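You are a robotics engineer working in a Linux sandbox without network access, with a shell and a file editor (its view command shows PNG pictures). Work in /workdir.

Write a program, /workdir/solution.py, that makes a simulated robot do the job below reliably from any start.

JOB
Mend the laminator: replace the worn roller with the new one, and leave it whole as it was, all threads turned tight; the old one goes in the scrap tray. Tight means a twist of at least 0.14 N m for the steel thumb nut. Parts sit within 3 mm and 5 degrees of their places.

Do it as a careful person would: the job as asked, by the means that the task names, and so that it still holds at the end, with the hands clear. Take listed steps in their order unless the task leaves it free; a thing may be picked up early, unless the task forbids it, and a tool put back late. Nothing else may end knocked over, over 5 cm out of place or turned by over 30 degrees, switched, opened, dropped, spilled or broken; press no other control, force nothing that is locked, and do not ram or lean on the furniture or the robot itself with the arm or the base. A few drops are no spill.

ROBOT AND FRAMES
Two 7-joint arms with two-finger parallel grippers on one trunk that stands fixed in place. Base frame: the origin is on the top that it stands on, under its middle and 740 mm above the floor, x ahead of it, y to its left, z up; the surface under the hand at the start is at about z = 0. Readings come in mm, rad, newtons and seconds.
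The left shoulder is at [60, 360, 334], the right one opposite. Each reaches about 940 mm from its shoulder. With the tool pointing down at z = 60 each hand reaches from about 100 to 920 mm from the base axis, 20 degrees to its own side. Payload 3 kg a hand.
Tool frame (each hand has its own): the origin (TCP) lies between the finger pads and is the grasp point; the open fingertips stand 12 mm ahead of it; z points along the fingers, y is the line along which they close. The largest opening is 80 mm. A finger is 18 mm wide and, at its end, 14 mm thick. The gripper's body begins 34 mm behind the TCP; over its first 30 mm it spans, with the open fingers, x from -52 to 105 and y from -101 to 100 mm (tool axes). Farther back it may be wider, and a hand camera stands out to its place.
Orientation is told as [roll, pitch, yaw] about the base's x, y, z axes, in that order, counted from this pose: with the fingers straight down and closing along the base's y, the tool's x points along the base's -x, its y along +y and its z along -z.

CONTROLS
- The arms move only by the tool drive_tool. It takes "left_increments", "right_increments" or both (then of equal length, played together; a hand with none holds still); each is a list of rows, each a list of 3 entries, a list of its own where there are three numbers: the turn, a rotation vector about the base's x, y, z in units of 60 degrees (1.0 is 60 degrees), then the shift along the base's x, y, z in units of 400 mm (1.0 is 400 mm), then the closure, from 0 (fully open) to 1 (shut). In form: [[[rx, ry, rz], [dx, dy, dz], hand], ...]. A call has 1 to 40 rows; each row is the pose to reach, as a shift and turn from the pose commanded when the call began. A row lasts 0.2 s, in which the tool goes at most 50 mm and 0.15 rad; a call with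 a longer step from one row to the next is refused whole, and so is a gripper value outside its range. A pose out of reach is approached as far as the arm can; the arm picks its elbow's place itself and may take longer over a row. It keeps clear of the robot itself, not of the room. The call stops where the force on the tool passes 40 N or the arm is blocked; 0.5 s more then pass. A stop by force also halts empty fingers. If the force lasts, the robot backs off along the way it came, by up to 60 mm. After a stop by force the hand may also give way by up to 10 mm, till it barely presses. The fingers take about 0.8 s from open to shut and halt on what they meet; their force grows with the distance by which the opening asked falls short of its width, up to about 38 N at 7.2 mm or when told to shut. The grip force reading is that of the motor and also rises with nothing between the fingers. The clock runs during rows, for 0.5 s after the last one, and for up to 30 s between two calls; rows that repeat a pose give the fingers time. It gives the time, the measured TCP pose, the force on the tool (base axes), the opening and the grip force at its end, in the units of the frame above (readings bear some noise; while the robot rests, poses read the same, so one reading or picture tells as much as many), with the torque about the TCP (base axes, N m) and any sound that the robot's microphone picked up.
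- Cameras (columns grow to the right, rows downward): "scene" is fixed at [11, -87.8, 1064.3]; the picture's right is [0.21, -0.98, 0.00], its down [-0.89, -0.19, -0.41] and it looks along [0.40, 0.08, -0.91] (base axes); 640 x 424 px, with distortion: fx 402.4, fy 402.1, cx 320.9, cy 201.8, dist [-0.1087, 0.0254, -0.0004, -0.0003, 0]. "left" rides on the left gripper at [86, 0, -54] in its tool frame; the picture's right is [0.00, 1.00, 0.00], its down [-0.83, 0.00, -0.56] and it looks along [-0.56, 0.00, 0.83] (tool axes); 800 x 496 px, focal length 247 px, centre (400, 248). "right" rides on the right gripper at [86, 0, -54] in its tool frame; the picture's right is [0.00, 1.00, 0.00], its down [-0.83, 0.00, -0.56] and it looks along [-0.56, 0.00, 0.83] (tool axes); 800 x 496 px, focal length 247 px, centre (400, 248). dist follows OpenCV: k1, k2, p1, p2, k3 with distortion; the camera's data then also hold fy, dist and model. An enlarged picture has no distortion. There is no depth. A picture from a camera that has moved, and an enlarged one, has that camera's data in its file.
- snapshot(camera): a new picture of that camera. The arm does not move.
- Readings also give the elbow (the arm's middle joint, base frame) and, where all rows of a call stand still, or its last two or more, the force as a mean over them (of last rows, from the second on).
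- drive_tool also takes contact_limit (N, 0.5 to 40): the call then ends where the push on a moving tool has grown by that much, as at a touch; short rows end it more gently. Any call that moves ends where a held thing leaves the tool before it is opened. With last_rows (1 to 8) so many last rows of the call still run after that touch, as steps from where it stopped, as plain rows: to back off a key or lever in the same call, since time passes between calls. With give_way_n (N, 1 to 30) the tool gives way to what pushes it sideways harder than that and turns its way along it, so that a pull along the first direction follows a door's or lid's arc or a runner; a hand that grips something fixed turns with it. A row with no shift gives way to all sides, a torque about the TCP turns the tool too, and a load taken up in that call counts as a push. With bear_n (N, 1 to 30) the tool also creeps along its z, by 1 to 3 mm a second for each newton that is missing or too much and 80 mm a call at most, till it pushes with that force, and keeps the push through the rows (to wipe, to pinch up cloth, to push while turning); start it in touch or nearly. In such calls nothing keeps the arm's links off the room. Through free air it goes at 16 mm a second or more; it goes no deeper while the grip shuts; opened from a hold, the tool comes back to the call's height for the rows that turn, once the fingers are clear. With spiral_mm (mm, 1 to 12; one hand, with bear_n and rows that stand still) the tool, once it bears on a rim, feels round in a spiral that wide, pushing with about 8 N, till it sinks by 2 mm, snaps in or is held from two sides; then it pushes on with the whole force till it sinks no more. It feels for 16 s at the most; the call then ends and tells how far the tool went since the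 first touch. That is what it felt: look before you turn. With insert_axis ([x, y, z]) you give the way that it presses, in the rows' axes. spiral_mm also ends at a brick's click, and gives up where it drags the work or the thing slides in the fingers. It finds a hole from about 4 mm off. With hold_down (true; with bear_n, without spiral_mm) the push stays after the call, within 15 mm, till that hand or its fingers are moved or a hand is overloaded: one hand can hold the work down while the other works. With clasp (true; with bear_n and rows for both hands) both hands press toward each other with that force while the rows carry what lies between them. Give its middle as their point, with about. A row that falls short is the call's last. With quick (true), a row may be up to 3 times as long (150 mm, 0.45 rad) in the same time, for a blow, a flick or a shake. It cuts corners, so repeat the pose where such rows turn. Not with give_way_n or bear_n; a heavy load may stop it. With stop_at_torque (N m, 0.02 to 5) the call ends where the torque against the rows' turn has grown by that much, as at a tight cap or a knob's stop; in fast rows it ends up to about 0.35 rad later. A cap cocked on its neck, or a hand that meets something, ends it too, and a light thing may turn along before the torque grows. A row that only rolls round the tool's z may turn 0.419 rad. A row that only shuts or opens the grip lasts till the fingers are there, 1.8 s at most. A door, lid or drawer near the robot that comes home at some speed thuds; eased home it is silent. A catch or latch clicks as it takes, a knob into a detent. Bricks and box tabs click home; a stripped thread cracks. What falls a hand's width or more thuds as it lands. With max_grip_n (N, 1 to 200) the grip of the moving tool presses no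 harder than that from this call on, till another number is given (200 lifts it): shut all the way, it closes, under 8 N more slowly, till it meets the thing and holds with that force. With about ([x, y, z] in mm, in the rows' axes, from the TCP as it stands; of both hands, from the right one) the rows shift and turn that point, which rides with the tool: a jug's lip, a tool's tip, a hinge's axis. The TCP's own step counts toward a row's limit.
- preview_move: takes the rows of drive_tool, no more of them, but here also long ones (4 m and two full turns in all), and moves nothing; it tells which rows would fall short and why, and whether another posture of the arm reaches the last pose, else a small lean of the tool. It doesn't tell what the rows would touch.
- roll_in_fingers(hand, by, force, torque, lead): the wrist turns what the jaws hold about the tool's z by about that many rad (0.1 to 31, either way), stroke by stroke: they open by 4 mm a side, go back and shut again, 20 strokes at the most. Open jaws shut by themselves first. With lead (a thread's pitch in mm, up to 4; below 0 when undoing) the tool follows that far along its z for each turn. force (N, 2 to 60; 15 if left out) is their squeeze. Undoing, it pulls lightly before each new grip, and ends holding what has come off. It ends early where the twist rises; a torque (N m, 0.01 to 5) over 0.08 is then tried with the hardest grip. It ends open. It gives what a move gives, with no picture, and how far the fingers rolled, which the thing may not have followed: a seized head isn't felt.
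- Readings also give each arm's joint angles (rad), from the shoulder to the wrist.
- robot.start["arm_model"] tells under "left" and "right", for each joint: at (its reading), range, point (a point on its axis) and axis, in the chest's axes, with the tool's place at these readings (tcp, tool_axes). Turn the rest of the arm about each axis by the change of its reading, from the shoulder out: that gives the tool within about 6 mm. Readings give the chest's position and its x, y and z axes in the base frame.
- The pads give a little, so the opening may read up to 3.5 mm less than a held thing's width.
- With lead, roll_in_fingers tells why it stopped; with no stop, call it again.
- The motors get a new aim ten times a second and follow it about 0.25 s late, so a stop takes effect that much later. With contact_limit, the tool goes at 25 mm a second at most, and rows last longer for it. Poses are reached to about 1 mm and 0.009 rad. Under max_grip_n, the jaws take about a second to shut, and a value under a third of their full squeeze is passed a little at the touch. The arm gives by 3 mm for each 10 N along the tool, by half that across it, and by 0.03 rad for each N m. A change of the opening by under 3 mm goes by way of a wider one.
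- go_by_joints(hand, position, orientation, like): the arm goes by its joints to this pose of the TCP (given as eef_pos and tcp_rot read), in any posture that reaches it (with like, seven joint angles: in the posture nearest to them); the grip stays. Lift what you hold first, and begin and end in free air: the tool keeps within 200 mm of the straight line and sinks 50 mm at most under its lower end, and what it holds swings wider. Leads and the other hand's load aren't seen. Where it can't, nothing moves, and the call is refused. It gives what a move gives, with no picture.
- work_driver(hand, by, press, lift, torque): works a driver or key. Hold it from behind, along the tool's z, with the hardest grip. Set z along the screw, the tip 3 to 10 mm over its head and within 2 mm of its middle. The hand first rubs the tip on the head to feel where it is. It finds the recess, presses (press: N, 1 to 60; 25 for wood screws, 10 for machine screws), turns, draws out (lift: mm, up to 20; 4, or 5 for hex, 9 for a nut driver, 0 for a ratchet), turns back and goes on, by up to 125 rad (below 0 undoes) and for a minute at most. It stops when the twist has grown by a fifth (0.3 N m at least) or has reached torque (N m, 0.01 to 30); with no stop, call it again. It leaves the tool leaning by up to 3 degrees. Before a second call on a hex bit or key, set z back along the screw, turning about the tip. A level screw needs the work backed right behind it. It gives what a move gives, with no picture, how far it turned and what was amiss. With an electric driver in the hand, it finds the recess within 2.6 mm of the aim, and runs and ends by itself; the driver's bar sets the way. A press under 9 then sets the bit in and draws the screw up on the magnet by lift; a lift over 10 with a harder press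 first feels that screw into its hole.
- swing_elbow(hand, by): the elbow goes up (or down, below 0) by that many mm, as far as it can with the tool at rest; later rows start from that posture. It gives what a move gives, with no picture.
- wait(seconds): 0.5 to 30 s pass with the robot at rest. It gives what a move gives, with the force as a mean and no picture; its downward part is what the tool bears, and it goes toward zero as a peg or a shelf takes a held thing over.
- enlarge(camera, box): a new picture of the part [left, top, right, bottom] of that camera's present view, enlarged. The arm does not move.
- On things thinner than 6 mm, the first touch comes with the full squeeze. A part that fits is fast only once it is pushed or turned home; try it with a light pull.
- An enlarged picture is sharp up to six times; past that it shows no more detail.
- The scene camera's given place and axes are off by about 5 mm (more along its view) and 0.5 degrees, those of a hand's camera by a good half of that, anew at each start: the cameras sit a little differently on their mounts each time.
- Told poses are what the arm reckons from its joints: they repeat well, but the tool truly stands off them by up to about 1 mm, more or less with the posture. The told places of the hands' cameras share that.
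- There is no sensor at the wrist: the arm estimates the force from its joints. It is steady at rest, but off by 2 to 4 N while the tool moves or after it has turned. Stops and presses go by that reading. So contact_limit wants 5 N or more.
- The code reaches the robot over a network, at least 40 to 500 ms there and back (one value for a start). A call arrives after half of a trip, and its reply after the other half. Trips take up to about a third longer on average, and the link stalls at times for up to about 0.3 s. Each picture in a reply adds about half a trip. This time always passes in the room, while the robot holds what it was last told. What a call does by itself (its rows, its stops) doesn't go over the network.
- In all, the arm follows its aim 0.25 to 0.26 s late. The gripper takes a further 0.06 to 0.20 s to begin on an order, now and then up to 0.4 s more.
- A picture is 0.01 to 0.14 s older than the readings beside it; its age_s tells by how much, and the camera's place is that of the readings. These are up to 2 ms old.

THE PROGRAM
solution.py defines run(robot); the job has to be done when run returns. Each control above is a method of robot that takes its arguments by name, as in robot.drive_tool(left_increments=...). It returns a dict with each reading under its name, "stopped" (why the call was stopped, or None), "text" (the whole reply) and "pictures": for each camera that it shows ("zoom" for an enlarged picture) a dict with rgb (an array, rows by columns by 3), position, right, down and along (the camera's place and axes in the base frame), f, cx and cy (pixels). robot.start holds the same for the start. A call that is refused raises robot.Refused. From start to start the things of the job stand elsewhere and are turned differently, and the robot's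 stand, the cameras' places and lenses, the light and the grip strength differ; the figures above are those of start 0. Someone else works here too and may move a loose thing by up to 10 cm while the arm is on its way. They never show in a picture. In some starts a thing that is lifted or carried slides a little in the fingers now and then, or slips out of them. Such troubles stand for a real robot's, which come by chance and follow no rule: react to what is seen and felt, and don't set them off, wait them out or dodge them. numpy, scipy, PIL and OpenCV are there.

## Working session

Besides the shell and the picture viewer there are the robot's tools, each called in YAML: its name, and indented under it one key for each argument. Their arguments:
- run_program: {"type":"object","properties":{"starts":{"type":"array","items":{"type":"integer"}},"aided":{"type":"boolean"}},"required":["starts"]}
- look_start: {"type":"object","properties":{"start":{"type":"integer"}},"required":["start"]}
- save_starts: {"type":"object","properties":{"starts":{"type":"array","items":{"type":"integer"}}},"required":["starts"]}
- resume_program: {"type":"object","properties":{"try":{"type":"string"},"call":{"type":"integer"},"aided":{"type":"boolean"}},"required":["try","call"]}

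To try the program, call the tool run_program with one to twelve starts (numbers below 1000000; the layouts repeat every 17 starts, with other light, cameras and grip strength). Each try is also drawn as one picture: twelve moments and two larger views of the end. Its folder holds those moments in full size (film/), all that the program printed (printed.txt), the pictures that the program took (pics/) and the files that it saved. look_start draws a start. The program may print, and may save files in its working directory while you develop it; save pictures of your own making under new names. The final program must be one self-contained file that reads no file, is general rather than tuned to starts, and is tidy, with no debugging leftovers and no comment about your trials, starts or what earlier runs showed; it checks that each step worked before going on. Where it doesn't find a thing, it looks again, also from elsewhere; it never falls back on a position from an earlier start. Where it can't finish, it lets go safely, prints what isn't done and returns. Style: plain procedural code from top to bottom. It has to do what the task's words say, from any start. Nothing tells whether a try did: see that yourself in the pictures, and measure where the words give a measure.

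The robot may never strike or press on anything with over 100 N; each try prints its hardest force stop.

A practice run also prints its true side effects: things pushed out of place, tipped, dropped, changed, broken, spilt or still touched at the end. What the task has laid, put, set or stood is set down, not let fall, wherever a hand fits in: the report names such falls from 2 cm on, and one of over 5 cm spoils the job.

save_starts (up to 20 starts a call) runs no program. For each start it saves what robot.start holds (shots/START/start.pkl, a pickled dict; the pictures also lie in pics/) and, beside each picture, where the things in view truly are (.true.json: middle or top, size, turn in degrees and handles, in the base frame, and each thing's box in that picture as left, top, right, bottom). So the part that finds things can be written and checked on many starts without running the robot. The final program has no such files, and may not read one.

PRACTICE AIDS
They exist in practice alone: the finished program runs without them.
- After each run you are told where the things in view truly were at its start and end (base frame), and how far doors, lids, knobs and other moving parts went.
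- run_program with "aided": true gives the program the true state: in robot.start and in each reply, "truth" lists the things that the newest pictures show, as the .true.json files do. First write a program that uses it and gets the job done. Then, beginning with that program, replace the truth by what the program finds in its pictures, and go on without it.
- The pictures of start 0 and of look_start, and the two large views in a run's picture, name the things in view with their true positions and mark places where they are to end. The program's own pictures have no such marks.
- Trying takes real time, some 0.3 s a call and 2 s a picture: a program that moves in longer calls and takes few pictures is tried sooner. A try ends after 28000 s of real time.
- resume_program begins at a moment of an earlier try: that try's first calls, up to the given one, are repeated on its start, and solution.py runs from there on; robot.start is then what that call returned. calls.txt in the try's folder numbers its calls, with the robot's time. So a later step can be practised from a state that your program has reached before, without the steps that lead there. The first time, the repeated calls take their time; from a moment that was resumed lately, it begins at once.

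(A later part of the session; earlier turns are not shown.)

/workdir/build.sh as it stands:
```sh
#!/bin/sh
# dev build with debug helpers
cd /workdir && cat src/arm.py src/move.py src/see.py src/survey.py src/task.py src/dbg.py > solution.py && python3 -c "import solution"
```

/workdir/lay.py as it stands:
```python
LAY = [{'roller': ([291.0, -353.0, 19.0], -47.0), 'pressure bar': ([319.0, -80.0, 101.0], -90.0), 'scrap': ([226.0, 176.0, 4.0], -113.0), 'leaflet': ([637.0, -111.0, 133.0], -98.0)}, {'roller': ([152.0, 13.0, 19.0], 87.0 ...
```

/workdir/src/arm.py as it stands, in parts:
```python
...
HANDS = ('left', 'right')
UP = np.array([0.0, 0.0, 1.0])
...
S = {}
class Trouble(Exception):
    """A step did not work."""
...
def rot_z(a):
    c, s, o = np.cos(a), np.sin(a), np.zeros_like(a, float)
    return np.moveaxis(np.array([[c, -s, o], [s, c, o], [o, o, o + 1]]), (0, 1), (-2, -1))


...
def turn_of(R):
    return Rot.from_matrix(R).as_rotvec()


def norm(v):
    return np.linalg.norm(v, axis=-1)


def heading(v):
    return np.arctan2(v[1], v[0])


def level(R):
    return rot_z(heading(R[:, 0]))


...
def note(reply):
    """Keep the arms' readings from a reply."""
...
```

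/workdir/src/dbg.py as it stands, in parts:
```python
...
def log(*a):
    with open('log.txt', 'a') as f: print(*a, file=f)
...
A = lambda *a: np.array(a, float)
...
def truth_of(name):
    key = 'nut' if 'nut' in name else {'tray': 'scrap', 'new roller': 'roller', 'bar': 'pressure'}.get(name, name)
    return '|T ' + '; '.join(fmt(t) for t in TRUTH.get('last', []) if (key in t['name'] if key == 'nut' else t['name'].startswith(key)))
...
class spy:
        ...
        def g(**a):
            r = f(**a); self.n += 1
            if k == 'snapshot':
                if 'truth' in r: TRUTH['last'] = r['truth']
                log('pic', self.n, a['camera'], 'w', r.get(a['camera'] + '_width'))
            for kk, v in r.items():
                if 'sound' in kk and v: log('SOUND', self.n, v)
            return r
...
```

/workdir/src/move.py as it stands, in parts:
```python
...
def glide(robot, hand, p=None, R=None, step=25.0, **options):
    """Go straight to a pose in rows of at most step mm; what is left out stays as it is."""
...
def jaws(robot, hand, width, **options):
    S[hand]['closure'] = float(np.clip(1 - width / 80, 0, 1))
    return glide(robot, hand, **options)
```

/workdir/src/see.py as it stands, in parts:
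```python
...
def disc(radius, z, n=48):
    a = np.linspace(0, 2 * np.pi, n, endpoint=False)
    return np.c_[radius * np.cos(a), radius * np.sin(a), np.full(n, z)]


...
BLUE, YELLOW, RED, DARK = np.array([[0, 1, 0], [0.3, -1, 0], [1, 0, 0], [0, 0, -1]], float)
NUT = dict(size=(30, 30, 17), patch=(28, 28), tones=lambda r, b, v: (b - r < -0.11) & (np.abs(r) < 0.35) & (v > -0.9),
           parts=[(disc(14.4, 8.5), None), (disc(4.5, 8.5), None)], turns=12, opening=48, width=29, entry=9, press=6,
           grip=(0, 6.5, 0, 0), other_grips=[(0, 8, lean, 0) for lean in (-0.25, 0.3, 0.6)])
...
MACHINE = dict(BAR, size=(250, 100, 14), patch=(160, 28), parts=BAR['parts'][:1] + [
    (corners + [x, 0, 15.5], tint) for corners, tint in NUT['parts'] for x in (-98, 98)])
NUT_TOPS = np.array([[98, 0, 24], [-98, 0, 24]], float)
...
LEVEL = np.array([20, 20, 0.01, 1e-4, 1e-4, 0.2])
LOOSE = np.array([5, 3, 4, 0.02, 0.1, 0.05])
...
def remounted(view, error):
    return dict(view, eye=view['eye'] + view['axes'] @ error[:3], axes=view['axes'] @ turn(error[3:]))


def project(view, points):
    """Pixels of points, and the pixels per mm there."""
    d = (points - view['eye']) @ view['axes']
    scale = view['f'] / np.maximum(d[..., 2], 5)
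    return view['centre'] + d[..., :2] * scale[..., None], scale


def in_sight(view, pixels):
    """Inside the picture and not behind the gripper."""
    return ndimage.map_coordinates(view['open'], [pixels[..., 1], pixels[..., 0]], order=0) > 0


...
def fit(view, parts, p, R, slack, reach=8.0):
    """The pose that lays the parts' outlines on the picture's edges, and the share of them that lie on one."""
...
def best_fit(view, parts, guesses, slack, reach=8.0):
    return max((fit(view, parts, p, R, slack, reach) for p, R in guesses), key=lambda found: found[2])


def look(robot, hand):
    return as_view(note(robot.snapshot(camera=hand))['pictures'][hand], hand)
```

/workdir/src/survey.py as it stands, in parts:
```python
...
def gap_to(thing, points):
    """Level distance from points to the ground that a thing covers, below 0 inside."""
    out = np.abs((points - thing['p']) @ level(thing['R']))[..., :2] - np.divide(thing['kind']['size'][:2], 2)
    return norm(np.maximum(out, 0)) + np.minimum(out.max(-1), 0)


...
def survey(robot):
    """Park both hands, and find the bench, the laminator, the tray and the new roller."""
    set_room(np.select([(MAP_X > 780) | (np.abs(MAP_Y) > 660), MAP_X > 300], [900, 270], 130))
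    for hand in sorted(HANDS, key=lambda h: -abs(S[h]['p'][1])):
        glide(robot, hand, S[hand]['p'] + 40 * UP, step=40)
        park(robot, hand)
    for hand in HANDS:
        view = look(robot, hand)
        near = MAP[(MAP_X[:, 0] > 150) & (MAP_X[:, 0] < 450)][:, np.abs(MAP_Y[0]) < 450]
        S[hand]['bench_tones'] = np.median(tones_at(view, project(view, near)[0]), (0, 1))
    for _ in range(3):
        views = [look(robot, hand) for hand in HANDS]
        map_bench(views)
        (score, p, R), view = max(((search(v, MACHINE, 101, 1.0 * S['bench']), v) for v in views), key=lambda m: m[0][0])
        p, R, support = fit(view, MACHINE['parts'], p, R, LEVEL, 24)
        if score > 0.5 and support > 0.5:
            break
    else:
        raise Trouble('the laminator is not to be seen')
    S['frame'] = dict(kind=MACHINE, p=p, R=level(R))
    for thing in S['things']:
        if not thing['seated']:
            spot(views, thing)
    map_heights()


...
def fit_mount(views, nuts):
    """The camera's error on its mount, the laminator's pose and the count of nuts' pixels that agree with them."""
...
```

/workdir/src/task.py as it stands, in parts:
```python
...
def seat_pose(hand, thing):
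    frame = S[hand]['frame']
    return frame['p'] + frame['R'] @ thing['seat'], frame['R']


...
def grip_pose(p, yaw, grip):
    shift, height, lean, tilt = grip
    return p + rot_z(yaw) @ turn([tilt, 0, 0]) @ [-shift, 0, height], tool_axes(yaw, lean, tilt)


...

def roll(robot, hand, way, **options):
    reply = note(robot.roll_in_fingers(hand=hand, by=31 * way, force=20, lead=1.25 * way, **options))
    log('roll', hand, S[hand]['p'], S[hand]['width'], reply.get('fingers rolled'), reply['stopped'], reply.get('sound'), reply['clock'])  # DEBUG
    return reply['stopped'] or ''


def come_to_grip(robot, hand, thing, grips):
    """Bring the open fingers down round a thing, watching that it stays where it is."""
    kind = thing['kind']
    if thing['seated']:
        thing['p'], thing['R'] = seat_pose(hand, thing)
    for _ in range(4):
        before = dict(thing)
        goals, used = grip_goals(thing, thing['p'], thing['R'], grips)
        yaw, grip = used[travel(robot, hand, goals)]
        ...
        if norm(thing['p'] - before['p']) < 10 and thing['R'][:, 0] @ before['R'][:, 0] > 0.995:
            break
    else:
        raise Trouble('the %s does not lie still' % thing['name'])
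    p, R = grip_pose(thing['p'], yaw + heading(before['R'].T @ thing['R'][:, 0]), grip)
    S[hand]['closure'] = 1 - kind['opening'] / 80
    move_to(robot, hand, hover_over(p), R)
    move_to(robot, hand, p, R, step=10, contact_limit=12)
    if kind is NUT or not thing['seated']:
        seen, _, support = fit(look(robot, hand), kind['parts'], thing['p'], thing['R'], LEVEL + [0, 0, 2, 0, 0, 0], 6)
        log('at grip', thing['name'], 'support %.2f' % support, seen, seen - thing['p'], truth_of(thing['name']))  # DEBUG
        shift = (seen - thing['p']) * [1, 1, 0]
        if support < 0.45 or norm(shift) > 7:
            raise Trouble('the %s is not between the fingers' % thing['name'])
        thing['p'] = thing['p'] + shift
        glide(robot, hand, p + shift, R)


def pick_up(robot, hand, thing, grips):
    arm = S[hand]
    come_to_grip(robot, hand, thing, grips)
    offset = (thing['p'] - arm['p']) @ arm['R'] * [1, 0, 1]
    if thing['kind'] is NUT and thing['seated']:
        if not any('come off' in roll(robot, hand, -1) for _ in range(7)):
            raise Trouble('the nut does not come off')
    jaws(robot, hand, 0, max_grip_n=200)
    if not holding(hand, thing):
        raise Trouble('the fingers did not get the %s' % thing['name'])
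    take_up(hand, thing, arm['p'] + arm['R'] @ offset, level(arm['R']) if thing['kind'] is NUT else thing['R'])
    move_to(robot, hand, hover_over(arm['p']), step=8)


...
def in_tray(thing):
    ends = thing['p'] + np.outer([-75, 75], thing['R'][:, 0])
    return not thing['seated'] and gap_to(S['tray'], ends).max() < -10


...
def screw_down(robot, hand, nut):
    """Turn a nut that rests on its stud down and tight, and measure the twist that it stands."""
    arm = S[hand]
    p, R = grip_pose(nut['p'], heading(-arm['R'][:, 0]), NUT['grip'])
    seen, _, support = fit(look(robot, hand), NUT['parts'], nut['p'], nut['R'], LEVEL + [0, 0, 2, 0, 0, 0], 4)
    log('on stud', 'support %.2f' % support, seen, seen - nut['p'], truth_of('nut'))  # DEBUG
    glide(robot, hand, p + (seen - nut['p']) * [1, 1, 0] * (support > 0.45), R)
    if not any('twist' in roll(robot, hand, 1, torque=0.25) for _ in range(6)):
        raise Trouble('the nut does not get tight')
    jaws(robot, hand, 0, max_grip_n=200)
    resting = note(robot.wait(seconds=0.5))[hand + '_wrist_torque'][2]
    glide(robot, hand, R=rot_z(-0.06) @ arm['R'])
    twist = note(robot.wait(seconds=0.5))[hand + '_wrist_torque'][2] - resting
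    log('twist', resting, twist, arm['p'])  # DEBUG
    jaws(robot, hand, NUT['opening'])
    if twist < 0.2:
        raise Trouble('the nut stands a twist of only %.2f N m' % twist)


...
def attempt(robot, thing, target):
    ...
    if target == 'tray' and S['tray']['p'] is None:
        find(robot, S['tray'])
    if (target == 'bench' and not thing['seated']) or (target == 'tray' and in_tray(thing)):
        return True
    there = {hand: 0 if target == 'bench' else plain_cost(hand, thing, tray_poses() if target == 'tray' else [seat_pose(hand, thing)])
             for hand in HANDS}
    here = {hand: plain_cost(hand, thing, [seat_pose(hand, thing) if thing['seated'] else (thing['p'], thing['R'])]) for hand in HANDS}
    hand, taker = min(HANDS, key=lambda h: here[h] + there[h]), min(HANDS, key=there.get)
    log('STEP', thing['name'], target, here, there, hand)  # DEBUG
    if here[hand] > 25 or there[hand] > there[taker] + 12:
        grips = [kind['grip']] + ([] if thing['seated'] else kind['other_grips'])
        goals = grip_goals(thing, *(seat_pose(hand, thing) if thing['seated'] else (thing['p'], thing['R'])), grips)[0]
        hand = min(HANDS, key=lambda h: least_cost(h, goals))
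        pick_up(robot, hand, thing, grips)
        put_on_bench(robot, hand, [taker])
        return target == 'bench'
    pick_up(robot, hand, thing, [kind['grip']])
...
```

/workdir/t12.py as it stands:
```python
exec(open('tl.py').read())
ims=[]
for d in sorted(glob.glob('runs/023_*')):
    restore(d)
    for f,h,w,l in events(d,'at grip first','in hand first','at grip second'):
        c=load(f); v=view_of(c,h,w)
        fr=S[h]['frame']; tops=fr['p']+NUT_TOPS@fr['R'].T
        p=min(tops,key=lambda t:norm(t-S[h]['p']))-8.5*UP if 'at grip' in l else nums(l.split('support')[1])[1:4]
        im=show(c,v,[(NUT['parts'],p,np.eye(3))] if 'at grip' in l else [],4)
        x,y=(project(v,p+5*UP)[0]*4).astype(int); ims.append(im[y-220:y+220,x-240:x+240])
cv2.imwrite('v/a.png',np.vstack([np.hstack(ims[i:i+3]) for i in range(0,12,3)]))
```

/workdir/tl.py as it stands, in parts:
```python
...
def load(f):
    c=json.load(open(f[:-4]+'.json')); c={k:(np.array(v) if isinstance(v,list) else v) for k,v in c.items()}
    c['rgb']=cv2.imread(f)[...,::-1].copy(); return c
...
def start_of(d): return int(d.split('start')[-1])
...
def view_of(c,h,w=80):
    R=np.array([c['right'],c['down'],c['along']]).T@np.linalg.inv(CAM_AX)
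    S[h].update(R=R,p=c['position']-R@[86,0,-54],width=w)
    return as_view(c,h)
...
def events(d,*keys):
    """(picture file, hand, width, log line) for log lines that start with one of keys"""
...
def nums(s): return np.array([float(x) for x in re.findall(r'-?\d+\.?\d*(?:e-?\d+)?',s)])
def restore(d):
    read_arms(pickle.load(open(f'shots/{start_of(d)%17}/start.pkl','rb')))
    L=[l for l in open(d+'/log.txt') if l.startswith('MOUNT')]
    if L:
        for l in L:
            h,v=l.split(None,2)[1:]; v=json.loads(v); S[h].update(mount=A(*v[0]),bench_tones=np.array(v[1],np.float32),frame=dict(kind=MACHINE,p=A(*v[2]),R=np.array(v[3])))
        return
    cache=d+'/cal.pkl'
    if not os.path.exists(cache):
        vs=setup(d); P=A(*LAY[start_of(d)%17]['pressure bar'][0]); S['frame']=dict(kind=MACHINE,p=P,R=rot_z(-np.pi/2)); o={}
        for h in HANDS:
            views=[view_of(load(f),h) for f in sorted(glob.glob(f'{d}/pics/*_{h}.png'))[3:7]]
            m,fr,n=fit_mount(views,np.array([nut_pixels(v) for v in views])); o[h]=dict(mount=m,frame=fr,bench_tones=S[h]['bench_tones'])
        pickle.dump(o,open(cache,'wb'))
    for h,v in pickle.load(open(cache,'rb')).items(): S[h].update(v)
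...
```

View /workdir/v/a.png

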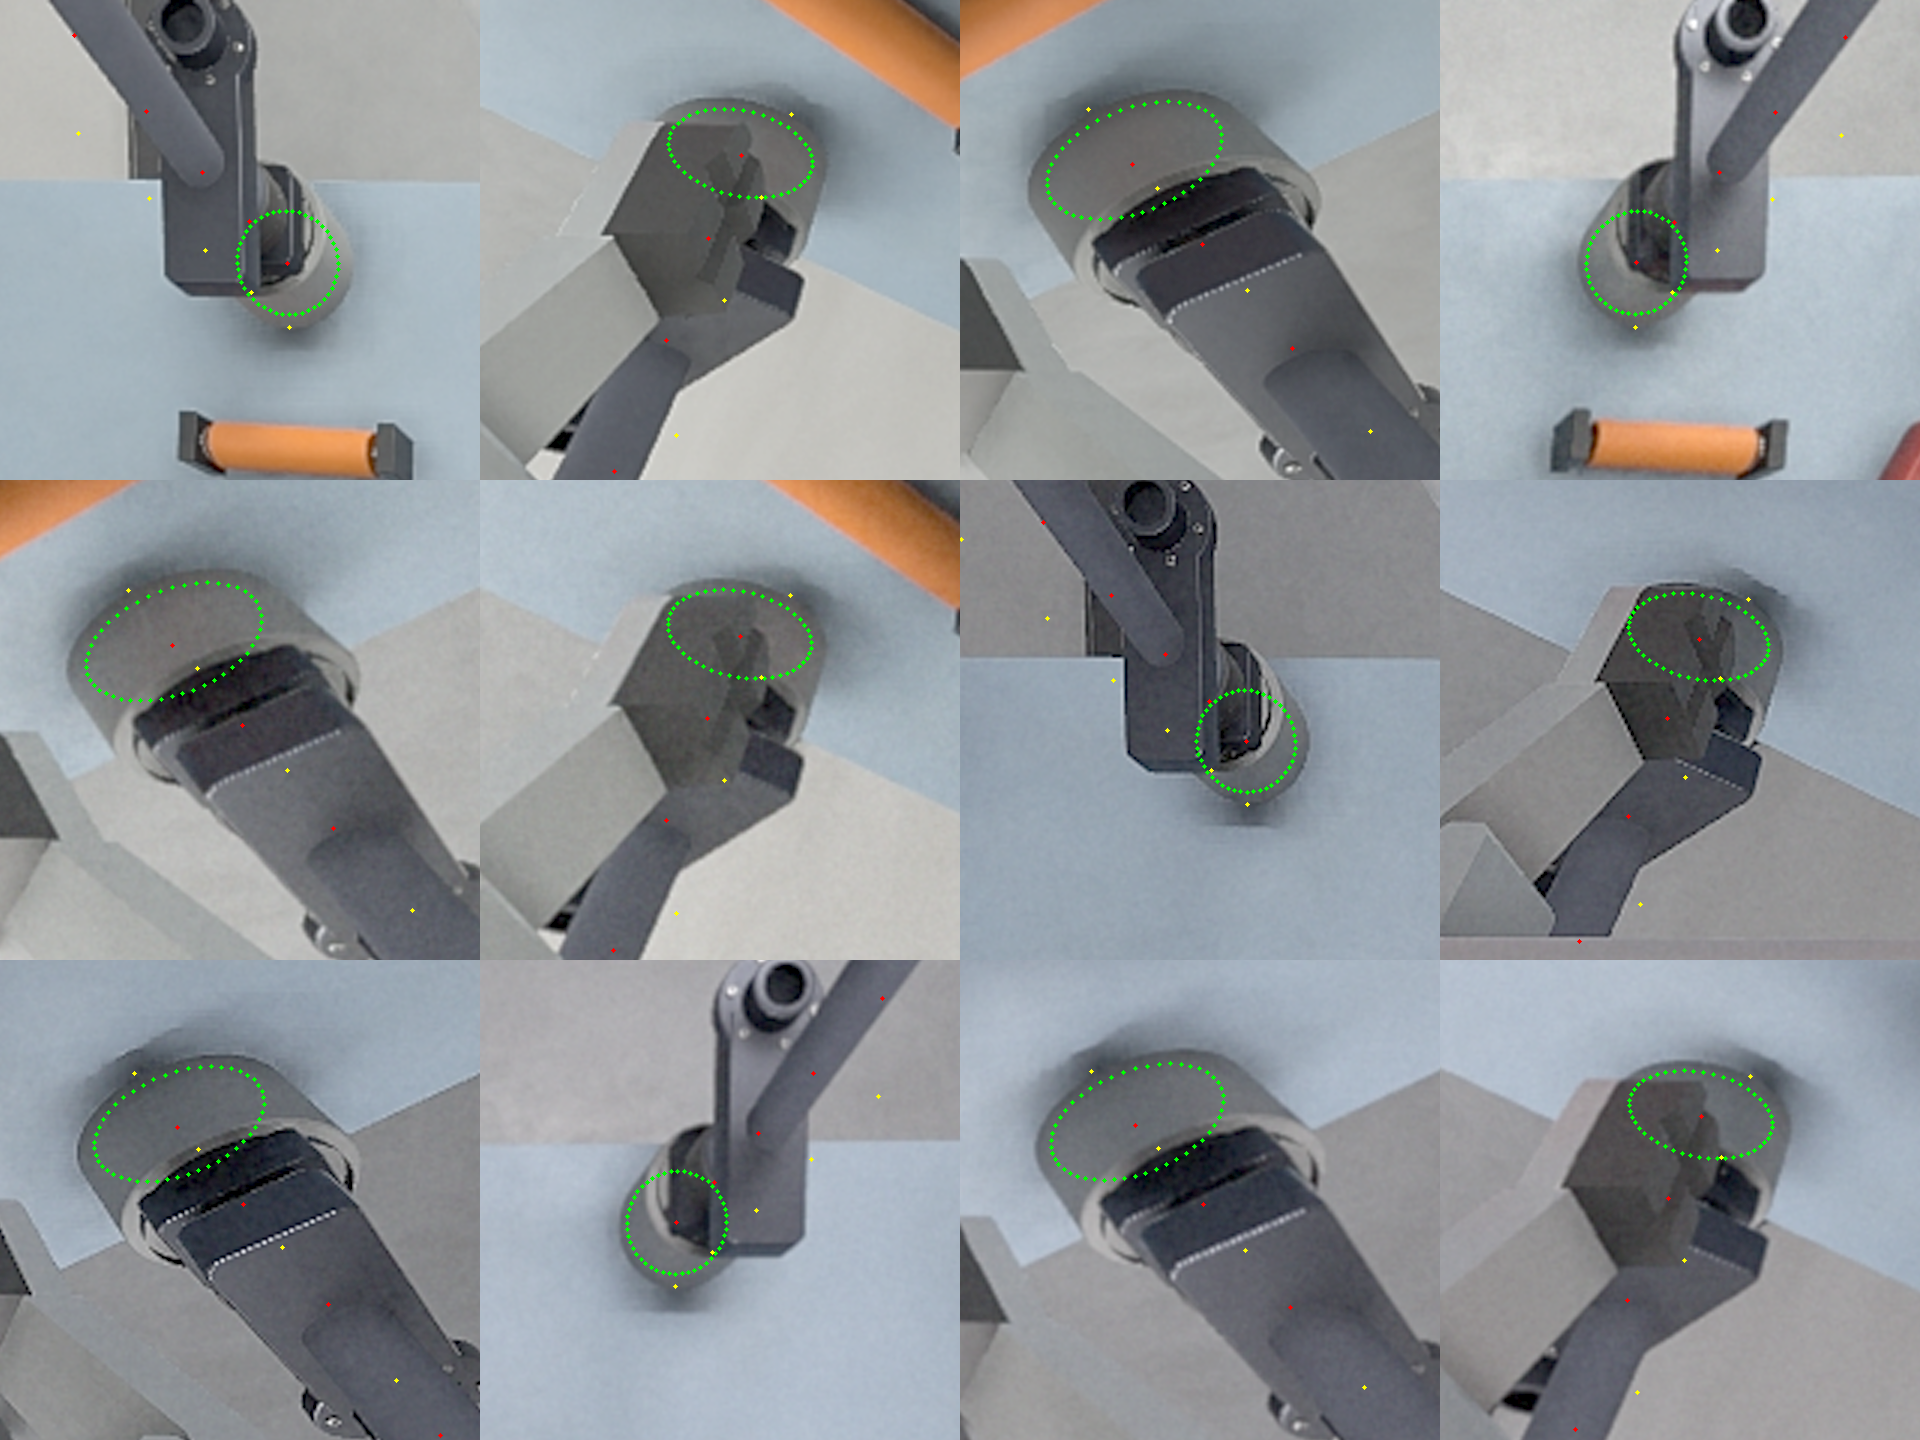

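```bash
cd /workdir && rm -f runs/023_*/cal.pkl && sed -i "s/o\[h\]=dict(mount=m,frame=fr,/o[h]=dict(mount=m,frame=dict(p=fr['p'],R=fr['R']),/" tl.py && python3 t12.py
```

```text
(no output)
```

View /workdir/v/a.png

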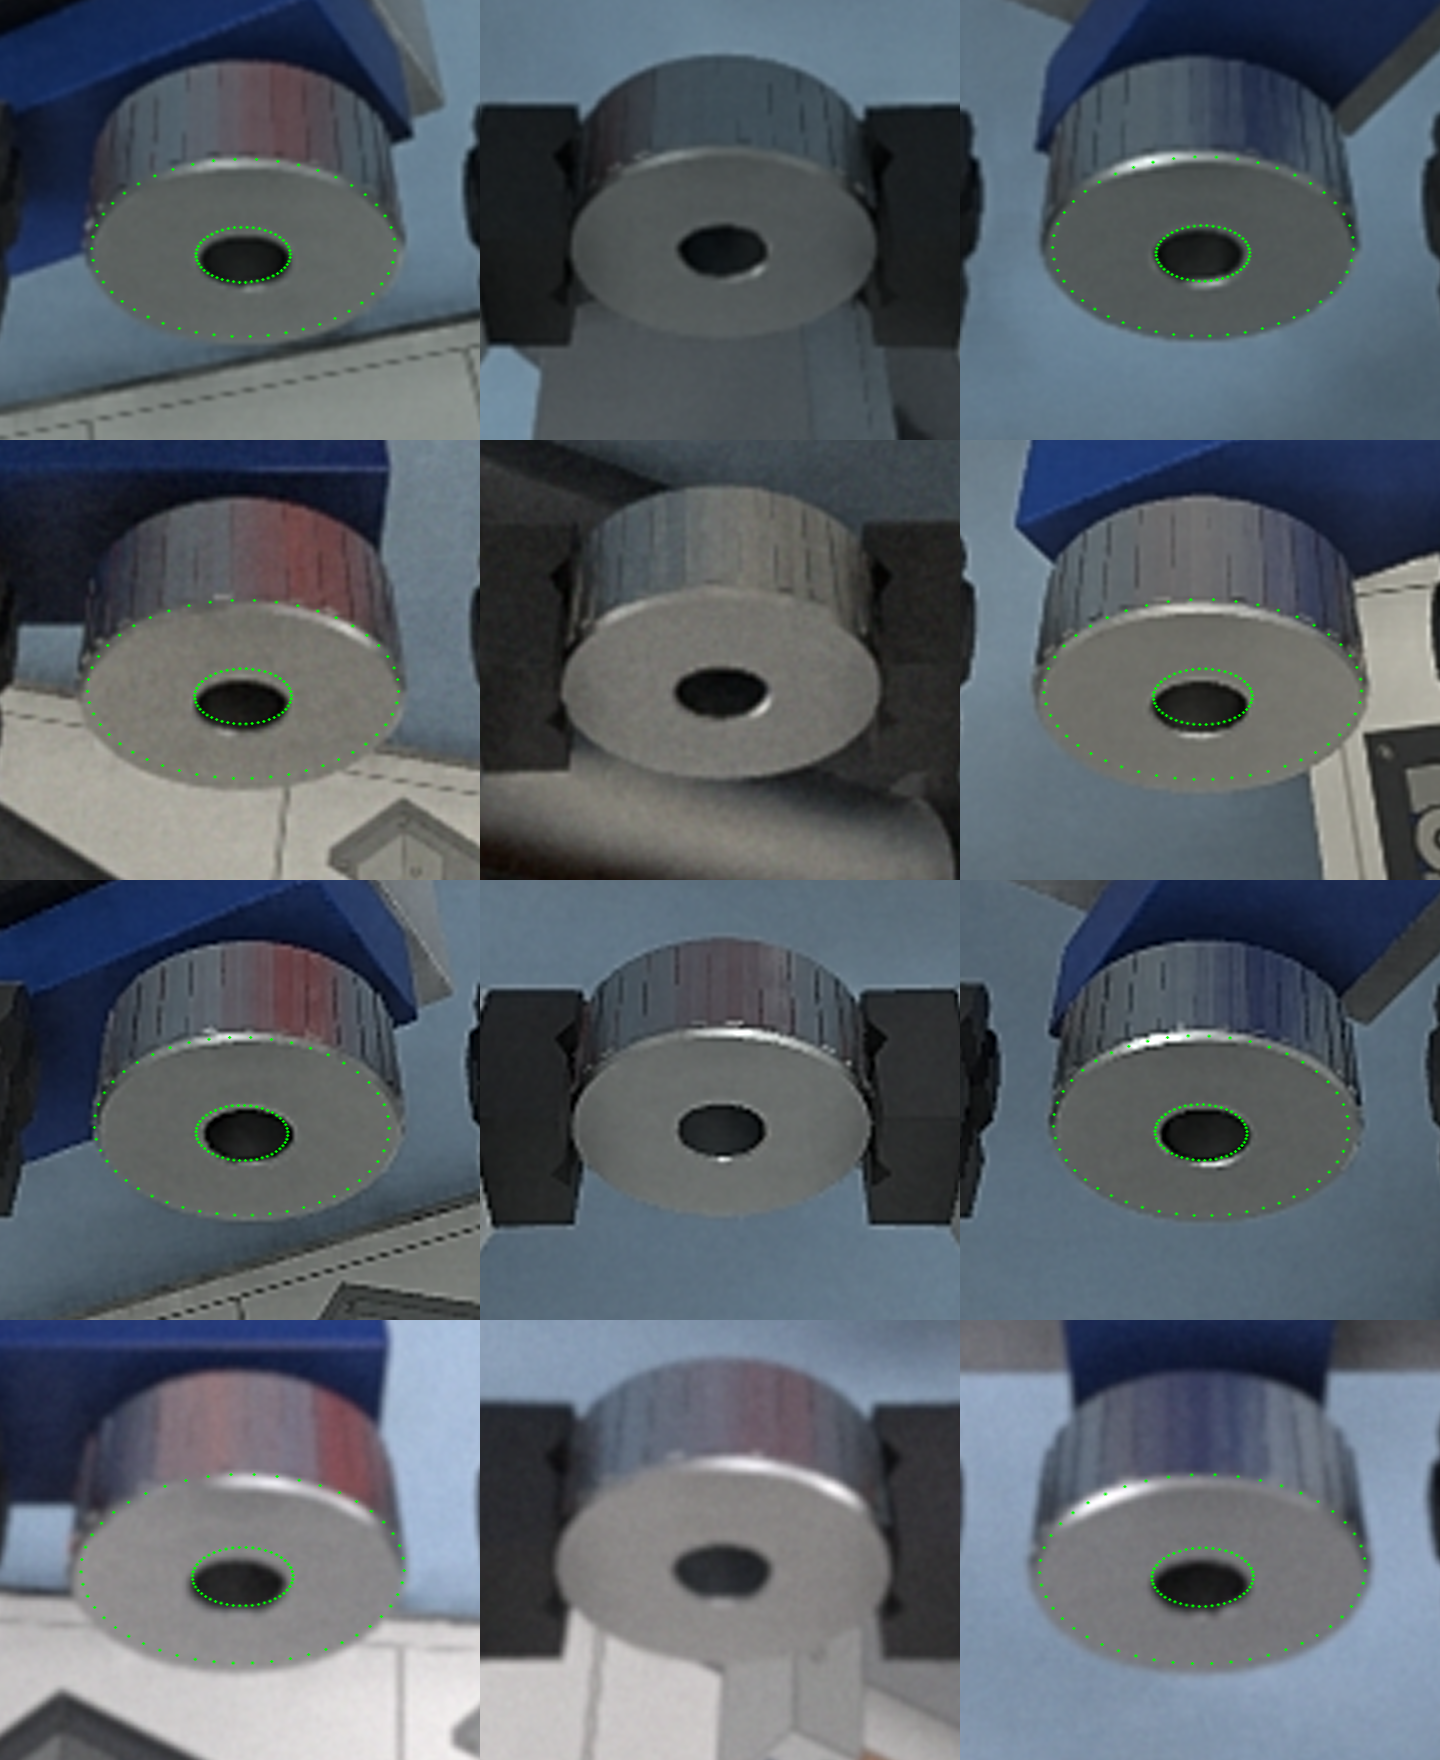

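```bash
cd /workdir && cat > t13.py <<'EOF'
exec(open('tl.py').read())
D=[]
for d in sorted(glob.glob('runs/023_*')):
    restore(d)
    D.append((d,{h:dict(S[h]) for h in HANDS},{h:[load(f) for f in sorted(glob.glob(f'{d}/pics/*_{h}.png'))[3:7]] for h in HANDS},[(load(f),h,w,l) for f,h,w,l in events(d,'at grip','in hand first','in hand second')]))
def body(r,bev,top=8.5): return np.r_[disc(r,-8.5),disc(r,top-bev),disc(r-bev,top)]
models={'old':[(disc(14.4,8.5),None),(disc(4.5,8.5),None)],
 'cyl15':[(body(15,.6),None),(disc(4.3,8.3),DARK)],
 'cyl15 h4.1':[(body(15,.6),None),(disc(4.1,8.1),DARK)],
 'cyl15+top':[(body(15,.6),None),(disc(14.7,8.4),None),(disc(4.3,8.3),DARK)],
 'cyl15.2':[(body(15.2,.6),None),(disc(4.3,8.3),DARK)]}
for name,parts in models.items():
    NUT['parts']=parts; ms=[];g=[];ih=[];rs=[]
    for d,arms,cal,ev in D:
        P=A(*LAY[start_of(d)%17]['pressure bar'][0]); S['frame']=dict(kind=MACHINE,p=P,R=rot_z(-np.pi/2))
        for h in HANDS:
            S[h]=dict(arms[h]); views=[]; px=[]
            for c in cal[h]:
                v=view_of(c,h); fr=S[h]['frame']
                px.append([project(v,fit(v,parts,t-8.5*UP,fr['R'],LEVEL+[0,0,4,0,0,0],3)[0]+8.5*UP)[0] if in_sight(v,project(v,t[None])[0])[0] else [np.nan]*2 for t in fr['p']+NUT_TOPS@fr['R'].T])
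            S[h]['mount']=np.zeros(6); views=[view_of(c,h) for c in cal[h]]
            m,fr,n=fit_mount(views,np.array(px)); S[h].update(mount=m,frame=fr); ms.append(np.degrees(m[3:]))
            rs.append(np.nanmean(norm(np.array([project(remounted(v,m),fr['p']+NUT_TOPS@fr['R'].T)[0] for v in views])-px)))
        for c,h,w,l in ev:
            v=view_of(c,h,w); Rt=S[h]['R']
            if 'at grip' in l:
                fr=S[h]['frame']; p=min(fr['p']+NUT_TOPS@fr['R'].T,key=lambda t:norm(t-S[h]['p']))-8.5*UP
                q,_,su=fit(v,parts,p,level(Rt),LEVEL+[0,0,2,0,0,0],4); q2=fit(v,parts,p,level(Rt),LEVEL,4)[0]; g.append([su,*((q-p)@Rt),((q2-p)@Rt)[0]])
            else:
                p=min((nums(t)[:3] for t in l.split('|T')[1].split(';')),key=lambda t:norm(t-S[h]['p']))
                q,R,su=fit(v,parts,S[h]['p']-6.5*UP,level(Rt),LOOSE,6); ih.append([su,*((q-p)@Rt),np.degrees(turn_of(level(Rt).T@R))[1]])
    print(name,'rot',np.mean(ms,0),'res %.2f'%np.mean(rs),'\n  grip',np.mean(g,0),np.std(g,0),'\n  hand',np.mean(ih,0),np.std(ih,0))
EOF
python3 t13.py
```

```text
old rot [-0.05 -0.01 -0.01] res 0.32 
  grip [ 0.93  3.68  0.01 -2.69 -1.23] [0.09 0.46 0.42 0.18 0.52] 
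  hand [ 0.93  0.85  0.04 -0.97  1.6 ] [0.09 0.42 0.43 0.47 1.3 ]
cyl15 rot [ 0.06 -0.02 -0.02] res 0.32 
  grip [ 0.93 -1.02  0.12  0.76  0.25] [0.02 1.2  0.41 0.69 0.43] 
  hand [ 0.74 -4.06  0.13  2.09  0.94] [0.15 4.36 0.46 3.21 2.31]
cyl15 h4.1 rot [ 0.03 -0.01 -0.02] res 0.30 
  grip [ 0.94 -0.9   0.08  0.71  0.3 ] [0.02 1.12 0.4  0.62 0.43] 
  hand [ 0.73 -1.99  0.08  0.92  0.01] [0.15 1.93 0.48 2.02 1.16]
cyl15+top rot [-0.04 -0.   -0.01] res 0.34 
  grip [ 0.94  0.72  0.01 -0.74 -0.59] [0.01 0.75 0.4  0.33 0.48] 
  hand [ 0.84 -0.65  0.03  0.24  1.49] [0.04 0.35 0.44 0.29 1.  ]
cyl15.2 rot [ 0.05 -0.01 -0.02] res 0.31 
  grip [ 0.94 -1.62  0.06  1.14  0.25] [0.02 0.98 0.38 0.55 0.45] 
  hand [ 0.74 -4.91  0.09  2.63  1.  ] [0.15 4.29 0.42 3.17 2.23]
```

```bash
cd /workdir && python3 - <<'EOF'
s=open('src/see.py').read()
s=s.replace("parts=[(disc(14.4, 8.5), None), (disc(4.5, 8.5), None)], turns=12,","parts=[(np.r_[disc(15, -8.5), disc(15, 7.9), disc(14.4, 8.5)], None), (disc(14.7, 8.4), None), (disc(4.1, 8.2), DARK)],\n           turns=12,")
open('src/see.py','w').write(s)

s=open('src/task.py').read()
s=s.replace('''    ends = thing['p'] + np.outer([-75, 75], thing['R'][:, 0])
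    return not thing['seated'] and gap_to(S['tray'], ends).max() < -10
''','''    return not thing['seated'] and gap_to(S['tray'], thing['p'] + np.outer([-75, 75], thing['R'][:, 0])).max() < -10
''')
a=s.index("def roll("); b=s.index("def come_to_grip")
s=s[:a]+'''def centre_on_stud(robot, hand, nut):
    """Set the open fingers upright round a nut on its stud, at the height at which it is seen."""
    p, R = seat_pose(hand, nut)
    guesses = [(p + z * UP, R) for z in (0, 3, 6, 9)]
    seen, _, support = best_fit(look(robot, hand), NUT['parts'], guesses, np.array([0.4, 0.4, 4, 1e-4, 1e-4, 1e-4]), 0.5)
    log('on stud', 'support %.2f' % support, seen - p, S[hand]['p'] - p, truth_of('nut'))  # DEBUG
    if support < 0.5:
        raise Trouble('the %s is not on its stud' % nut['name'])
    nut['p'] = np.r_[p[:2], seen[2]]
    S[hand]['closure'] = 1 - NUT['opening'] / 80
    glide(robot, hand, *grip_pose(nut['p'], heading(-S[hand]['R'][:, 0]), NUT['grip']))


def roll_until(robot, hand, nut, way, end, **options):
    """Turn a nut on its stud, down (way 1) or up (-1), till the turning stops for the given reason."""
    for _ in range(8):
        if S[hand]['width'] > 36:
            centre_on_stud(robot, hand, nut)
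        reply = note(robot.roll_in_fingers(hand=hand, by=31 * way, force=20, lead=1.25 * way, **options))
        log('roll', hand, S[hand]['p'], S[hand]['width'], reply.get('fingers rolled'), reply['stopped'], reply['clock'])  # DEBUG
        if end in (reply['stopped'] or ''):
            return
    raise Trouble('the %s does not follow the turning' % nut['name'])


'''+s[b:]
s=s.replace('''    if kind is NUT or not thing['seated']:
        seen, _, support = fit(look(robot, hand), kind['parts'], thing['p'], thing['R'], LEVEL + [0, 0, 2, 0, 0, 0], 6)
''','''    if not thing['seated']:
        seen, _, support = fit(look(robot, hand), kind['parts'], thing['p'], thing['R'], LEVEL, 6)
''')
s=s.replace('''        shift = (seen - thing['p']) * [1, 1, 0]
        if support < 0.45 or norm(shift) > 7:
            raise Trouble('the %s is not between the fingers' % thing['name'])
        thing['p'] = thing['p'] + shift
        glide(robot, hand, p + shift, R)
''','''        if support < 0.45 or norm(seen - thing['p']) > 4:
            raise Trouble('the %s is not between the fingers' % thing['name'])
''')
s=s.replace('''        if not any('come off' in roll(robot, hand, -1) for _ in range(7)):
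            raise Trouble('the nut does not come off')
''','''        roll_until(robot, hand, thing, -1, 'come off')
''')
a=s.index("    p, R = grip_pose(nut['p'], heading(-arm['R']"); b=s.index("    jaws(robot, hand, 0, max_grip_n=200)\n    resting")
s=s[:a]+"    roll_until(robot, hand, nut, 1, 'torque asked', torque=0.25)\n"+s[b:]
s=s.replace("    log('STEP', thing['name'], target, here, there, hand)","    log('STEP', thing['name'], target, A(*here.values()), A(*there.values()), hand)")
open('src/task.py','w').write(s)
EOF
./build.sh
```

```text
(no output)
```

run_program:
  starts: [0,18,26,28]
  aided: true

```text
start 0: the program ran to its end; ended at 939 s after 315 calls; force stops 0; side effects: none; picture: runs/024_start0/film.png
truly, at the start (base frame, mm): roller middle [291.0, -353.0, 19.0], turned -47.0 degrees; pressure bar middle [319.0, -80.0, 101.0], turned -90.0 degrees; steel thumb nut middle [319.0, 18.0, 117.0], turned -90.0 degrees; steel thumb nut middle [319.0, -178.0, 117.0], turned -90.0 degrees; worn roller middle [319.0, -80.0, 75.0], turned -90.0 degrees; scrap top [226.0, 176.0, 4.0], turned -113.0 degrees; leaflet middle [637.0, -111.0, 133.0], turned -98.0 degrees
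truly, at the end (base frame, mm): roller middle [319.0, -81.0, 75.0], turned 90.0 degrees; pressure bar middle [319.0, -79.0, 101.0], turned -91.0 degrees; steel thumb nut middle [237.0, 21.0, 15.0], turned -81.0 degrees; steel thumb nut middle [183.0, -145.0, 9.0], turned 134.0 degrees; worn roller middle [228.0, 178.0, 23.0], turned -111.0 degrees; scrap top [226.0, 176.0, 4.0], turned -113.0 degrees
Trying again: the first nut is not on its stud
Trying again: the first nut is not on its stud
Trying again: the first nut is not on its stud
Trying again: the first nut is not on its stud
Trying again: the first nut is not on its stud
Trying again: the first nut is not on its stud
Stopped: the first nut could not be brought to the seat. Not done: first nut to the seat, second nut to the seat.

start 18: the program ran to its end; ended at 1175 s after 541 calls; force stops 0; side effects: none; picture: runs/024_start18/film.png
truly, at the start (base frame, mm): roller middle [152.0, 13.0, 19.0], turned 87.0 degrees; pressure bar middle [319.0, 70.0, 101.0], turned -90.0 degrees; steel thumb nut middle [319.0, 168.0, 117.0], turned -90.0 degrees; steel thumb nut middle [319.0, -28.0, 117.0], turned -90.0 degrees; worn roller middle [319.0, 70.0, 75.0], turned -90.0 degrees; scrap top [233.0, 291.0, 4.0], turned -119.0 degrees; leaflet middle [608.0, 91.0, 133.0], turned -107.0 degrees
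truly, at the end (base frame, mm): roller middle [152.0, 13.0, 19.0], turned 87.0 degrees; pressure bar middle [424.0, -216.0, 7.0], turned 180.0 degrees; steel thumb nut middle [444.0, 130.0, 9.0], turned -75.0 degrees; steel thumb nut middle [240.0, -141.0, 9.0], turned 37.0 degrees; worn roller middle [441.0, -321.0, 19.0], turned 180.0 degrees; scrap top [233.0, 291.0, 4.0], turned -119.0 degrees
Trying again: the right arm found no clear way
Trying again: the right arm found no clear way
Trying again: the right arm found no clear way
Trying again: the right arm found no clear way
Trying again: the right arm found no clear way
Trying again: the right arm found no clear way
Stopped: the worn roller could not be brought to the tray. Not done: worn roller to the tray, new roller to the seat, bar to the seat, first nut to the seat, second nut to the seat.

start 26: the program ran to its end; ended at 1640 s after 389 calls; force stops 0; side effects: none; picture: runs/024_start26/film.png
truly, at the start (base frame, mm): roller middle [228.0, -471.0, 19.0], turned 140.0 degrees; pressure bar middle [319.0, -230.0, 101.0], turned -90.0 degrees; steel thumb nut middle [319.0, -132.0, 117.0], turned -90.0 degrees; steel thumb nut middle [319.0, -328.0, 117.0], turned -90.0 degrees; worn roller middle [319.0, -230.0, 75.0], turned -90.0 degrees; scrap top [240.0, 42.0, 4.0], turned -79.0 degrees; leaflet middle [634.0, -337.0, 133.0], turned -91.0 degrees
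truly, at the end (base frame, mm): roller middle [319.0, -230.0, 75.0], turned -90.0 degrees; pressure bar middle [319.0, -229.0, 101.0], turned -90.0 degrees; steel thumb nut middle [394.0, -141.0, 9.0], turned 105.0 degrees; steel thumb nut middle [439.0, -122.0, 9.0], turned -77.0 degrees; worn roller middle [240.0, 40.0, 23.0], turned -79.0 degrees; scrap top [240.0, 42.0, 4.0], turned -79.0 degrees
Trying again: the second nut does not follow the turning
Trying again: the left hand fell short: stopped in row 8 (left hand): the held thing left the tool; the commanded pose is now the measured one
Trying again: the first nut is not on its stud
Trying again: the first nut is not on its stud
Trying again: the first nut is not on its stud
Trying again: the first nut is not on its stud
Trying again: the first nut is not on its stud
Trying again: the first nut is not on its stud
Stopped: the first nut could not be brought to the seat. Not done: first nut to the seat, second nut to the seat.

start 28: the program ran to its end; ended at 1095 s after 346 calls; force stops 1, the hardest at 40 N; side effects: none; picture: runs/024_start28/film.png
truly, at the start (base frame, mm): roller middle [197.0, -73.0, 19.0], turned 106.0 degrees; pressure bar middle [319.0, -130.0, 101.0], turned -90.0 degrees; steel thumb nut middle [319.0, -32.0, 117.0], turned -90.0 degrees; steel thumb nut middle [319.0, -228.0, 117.0], turned -90.0 degrees; worn roller middle [319.0, -130.0, 75.0], turned -90.0 degrees; scrap top [250.0, 155.0, 4.0], turned -54.0 degrees; leaflet middle [620.0, -61.0, 133.0], turned -97.0 degrees
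truly, at the end (base frame, mm): roller middle [319.0, -130.0, 75.0], turned 90.0 degrees; pressure bar middle [319.0, -131.0, 101.0], turned -89.0 degrees; steel thumb nut middle [306.0, -70.0, 117.0], turned 100.0 degrees; steel thumb nut middle [435.0, 143.0, 9.0], turned 44.0 degrees; worn roller middle [249.0, 154.0, 23.0], turned -55.0 degrees; scrap top [250.0, 155.0, 4.0], turned -54.0 degrees
Trying again: the nut stands a twist of only -0.07 N m
Trying again: the first nut is not on its stud
Trying again: the first nut is not on its stud
Trying again: the first nut is not on its stud
Trying again: the first nut is not on its stud
Trying again: the first nut is not on its stud
Stopped: the first nut could not be brought to the seat. Not done: first nut to the seat, second nut to the seat.
```

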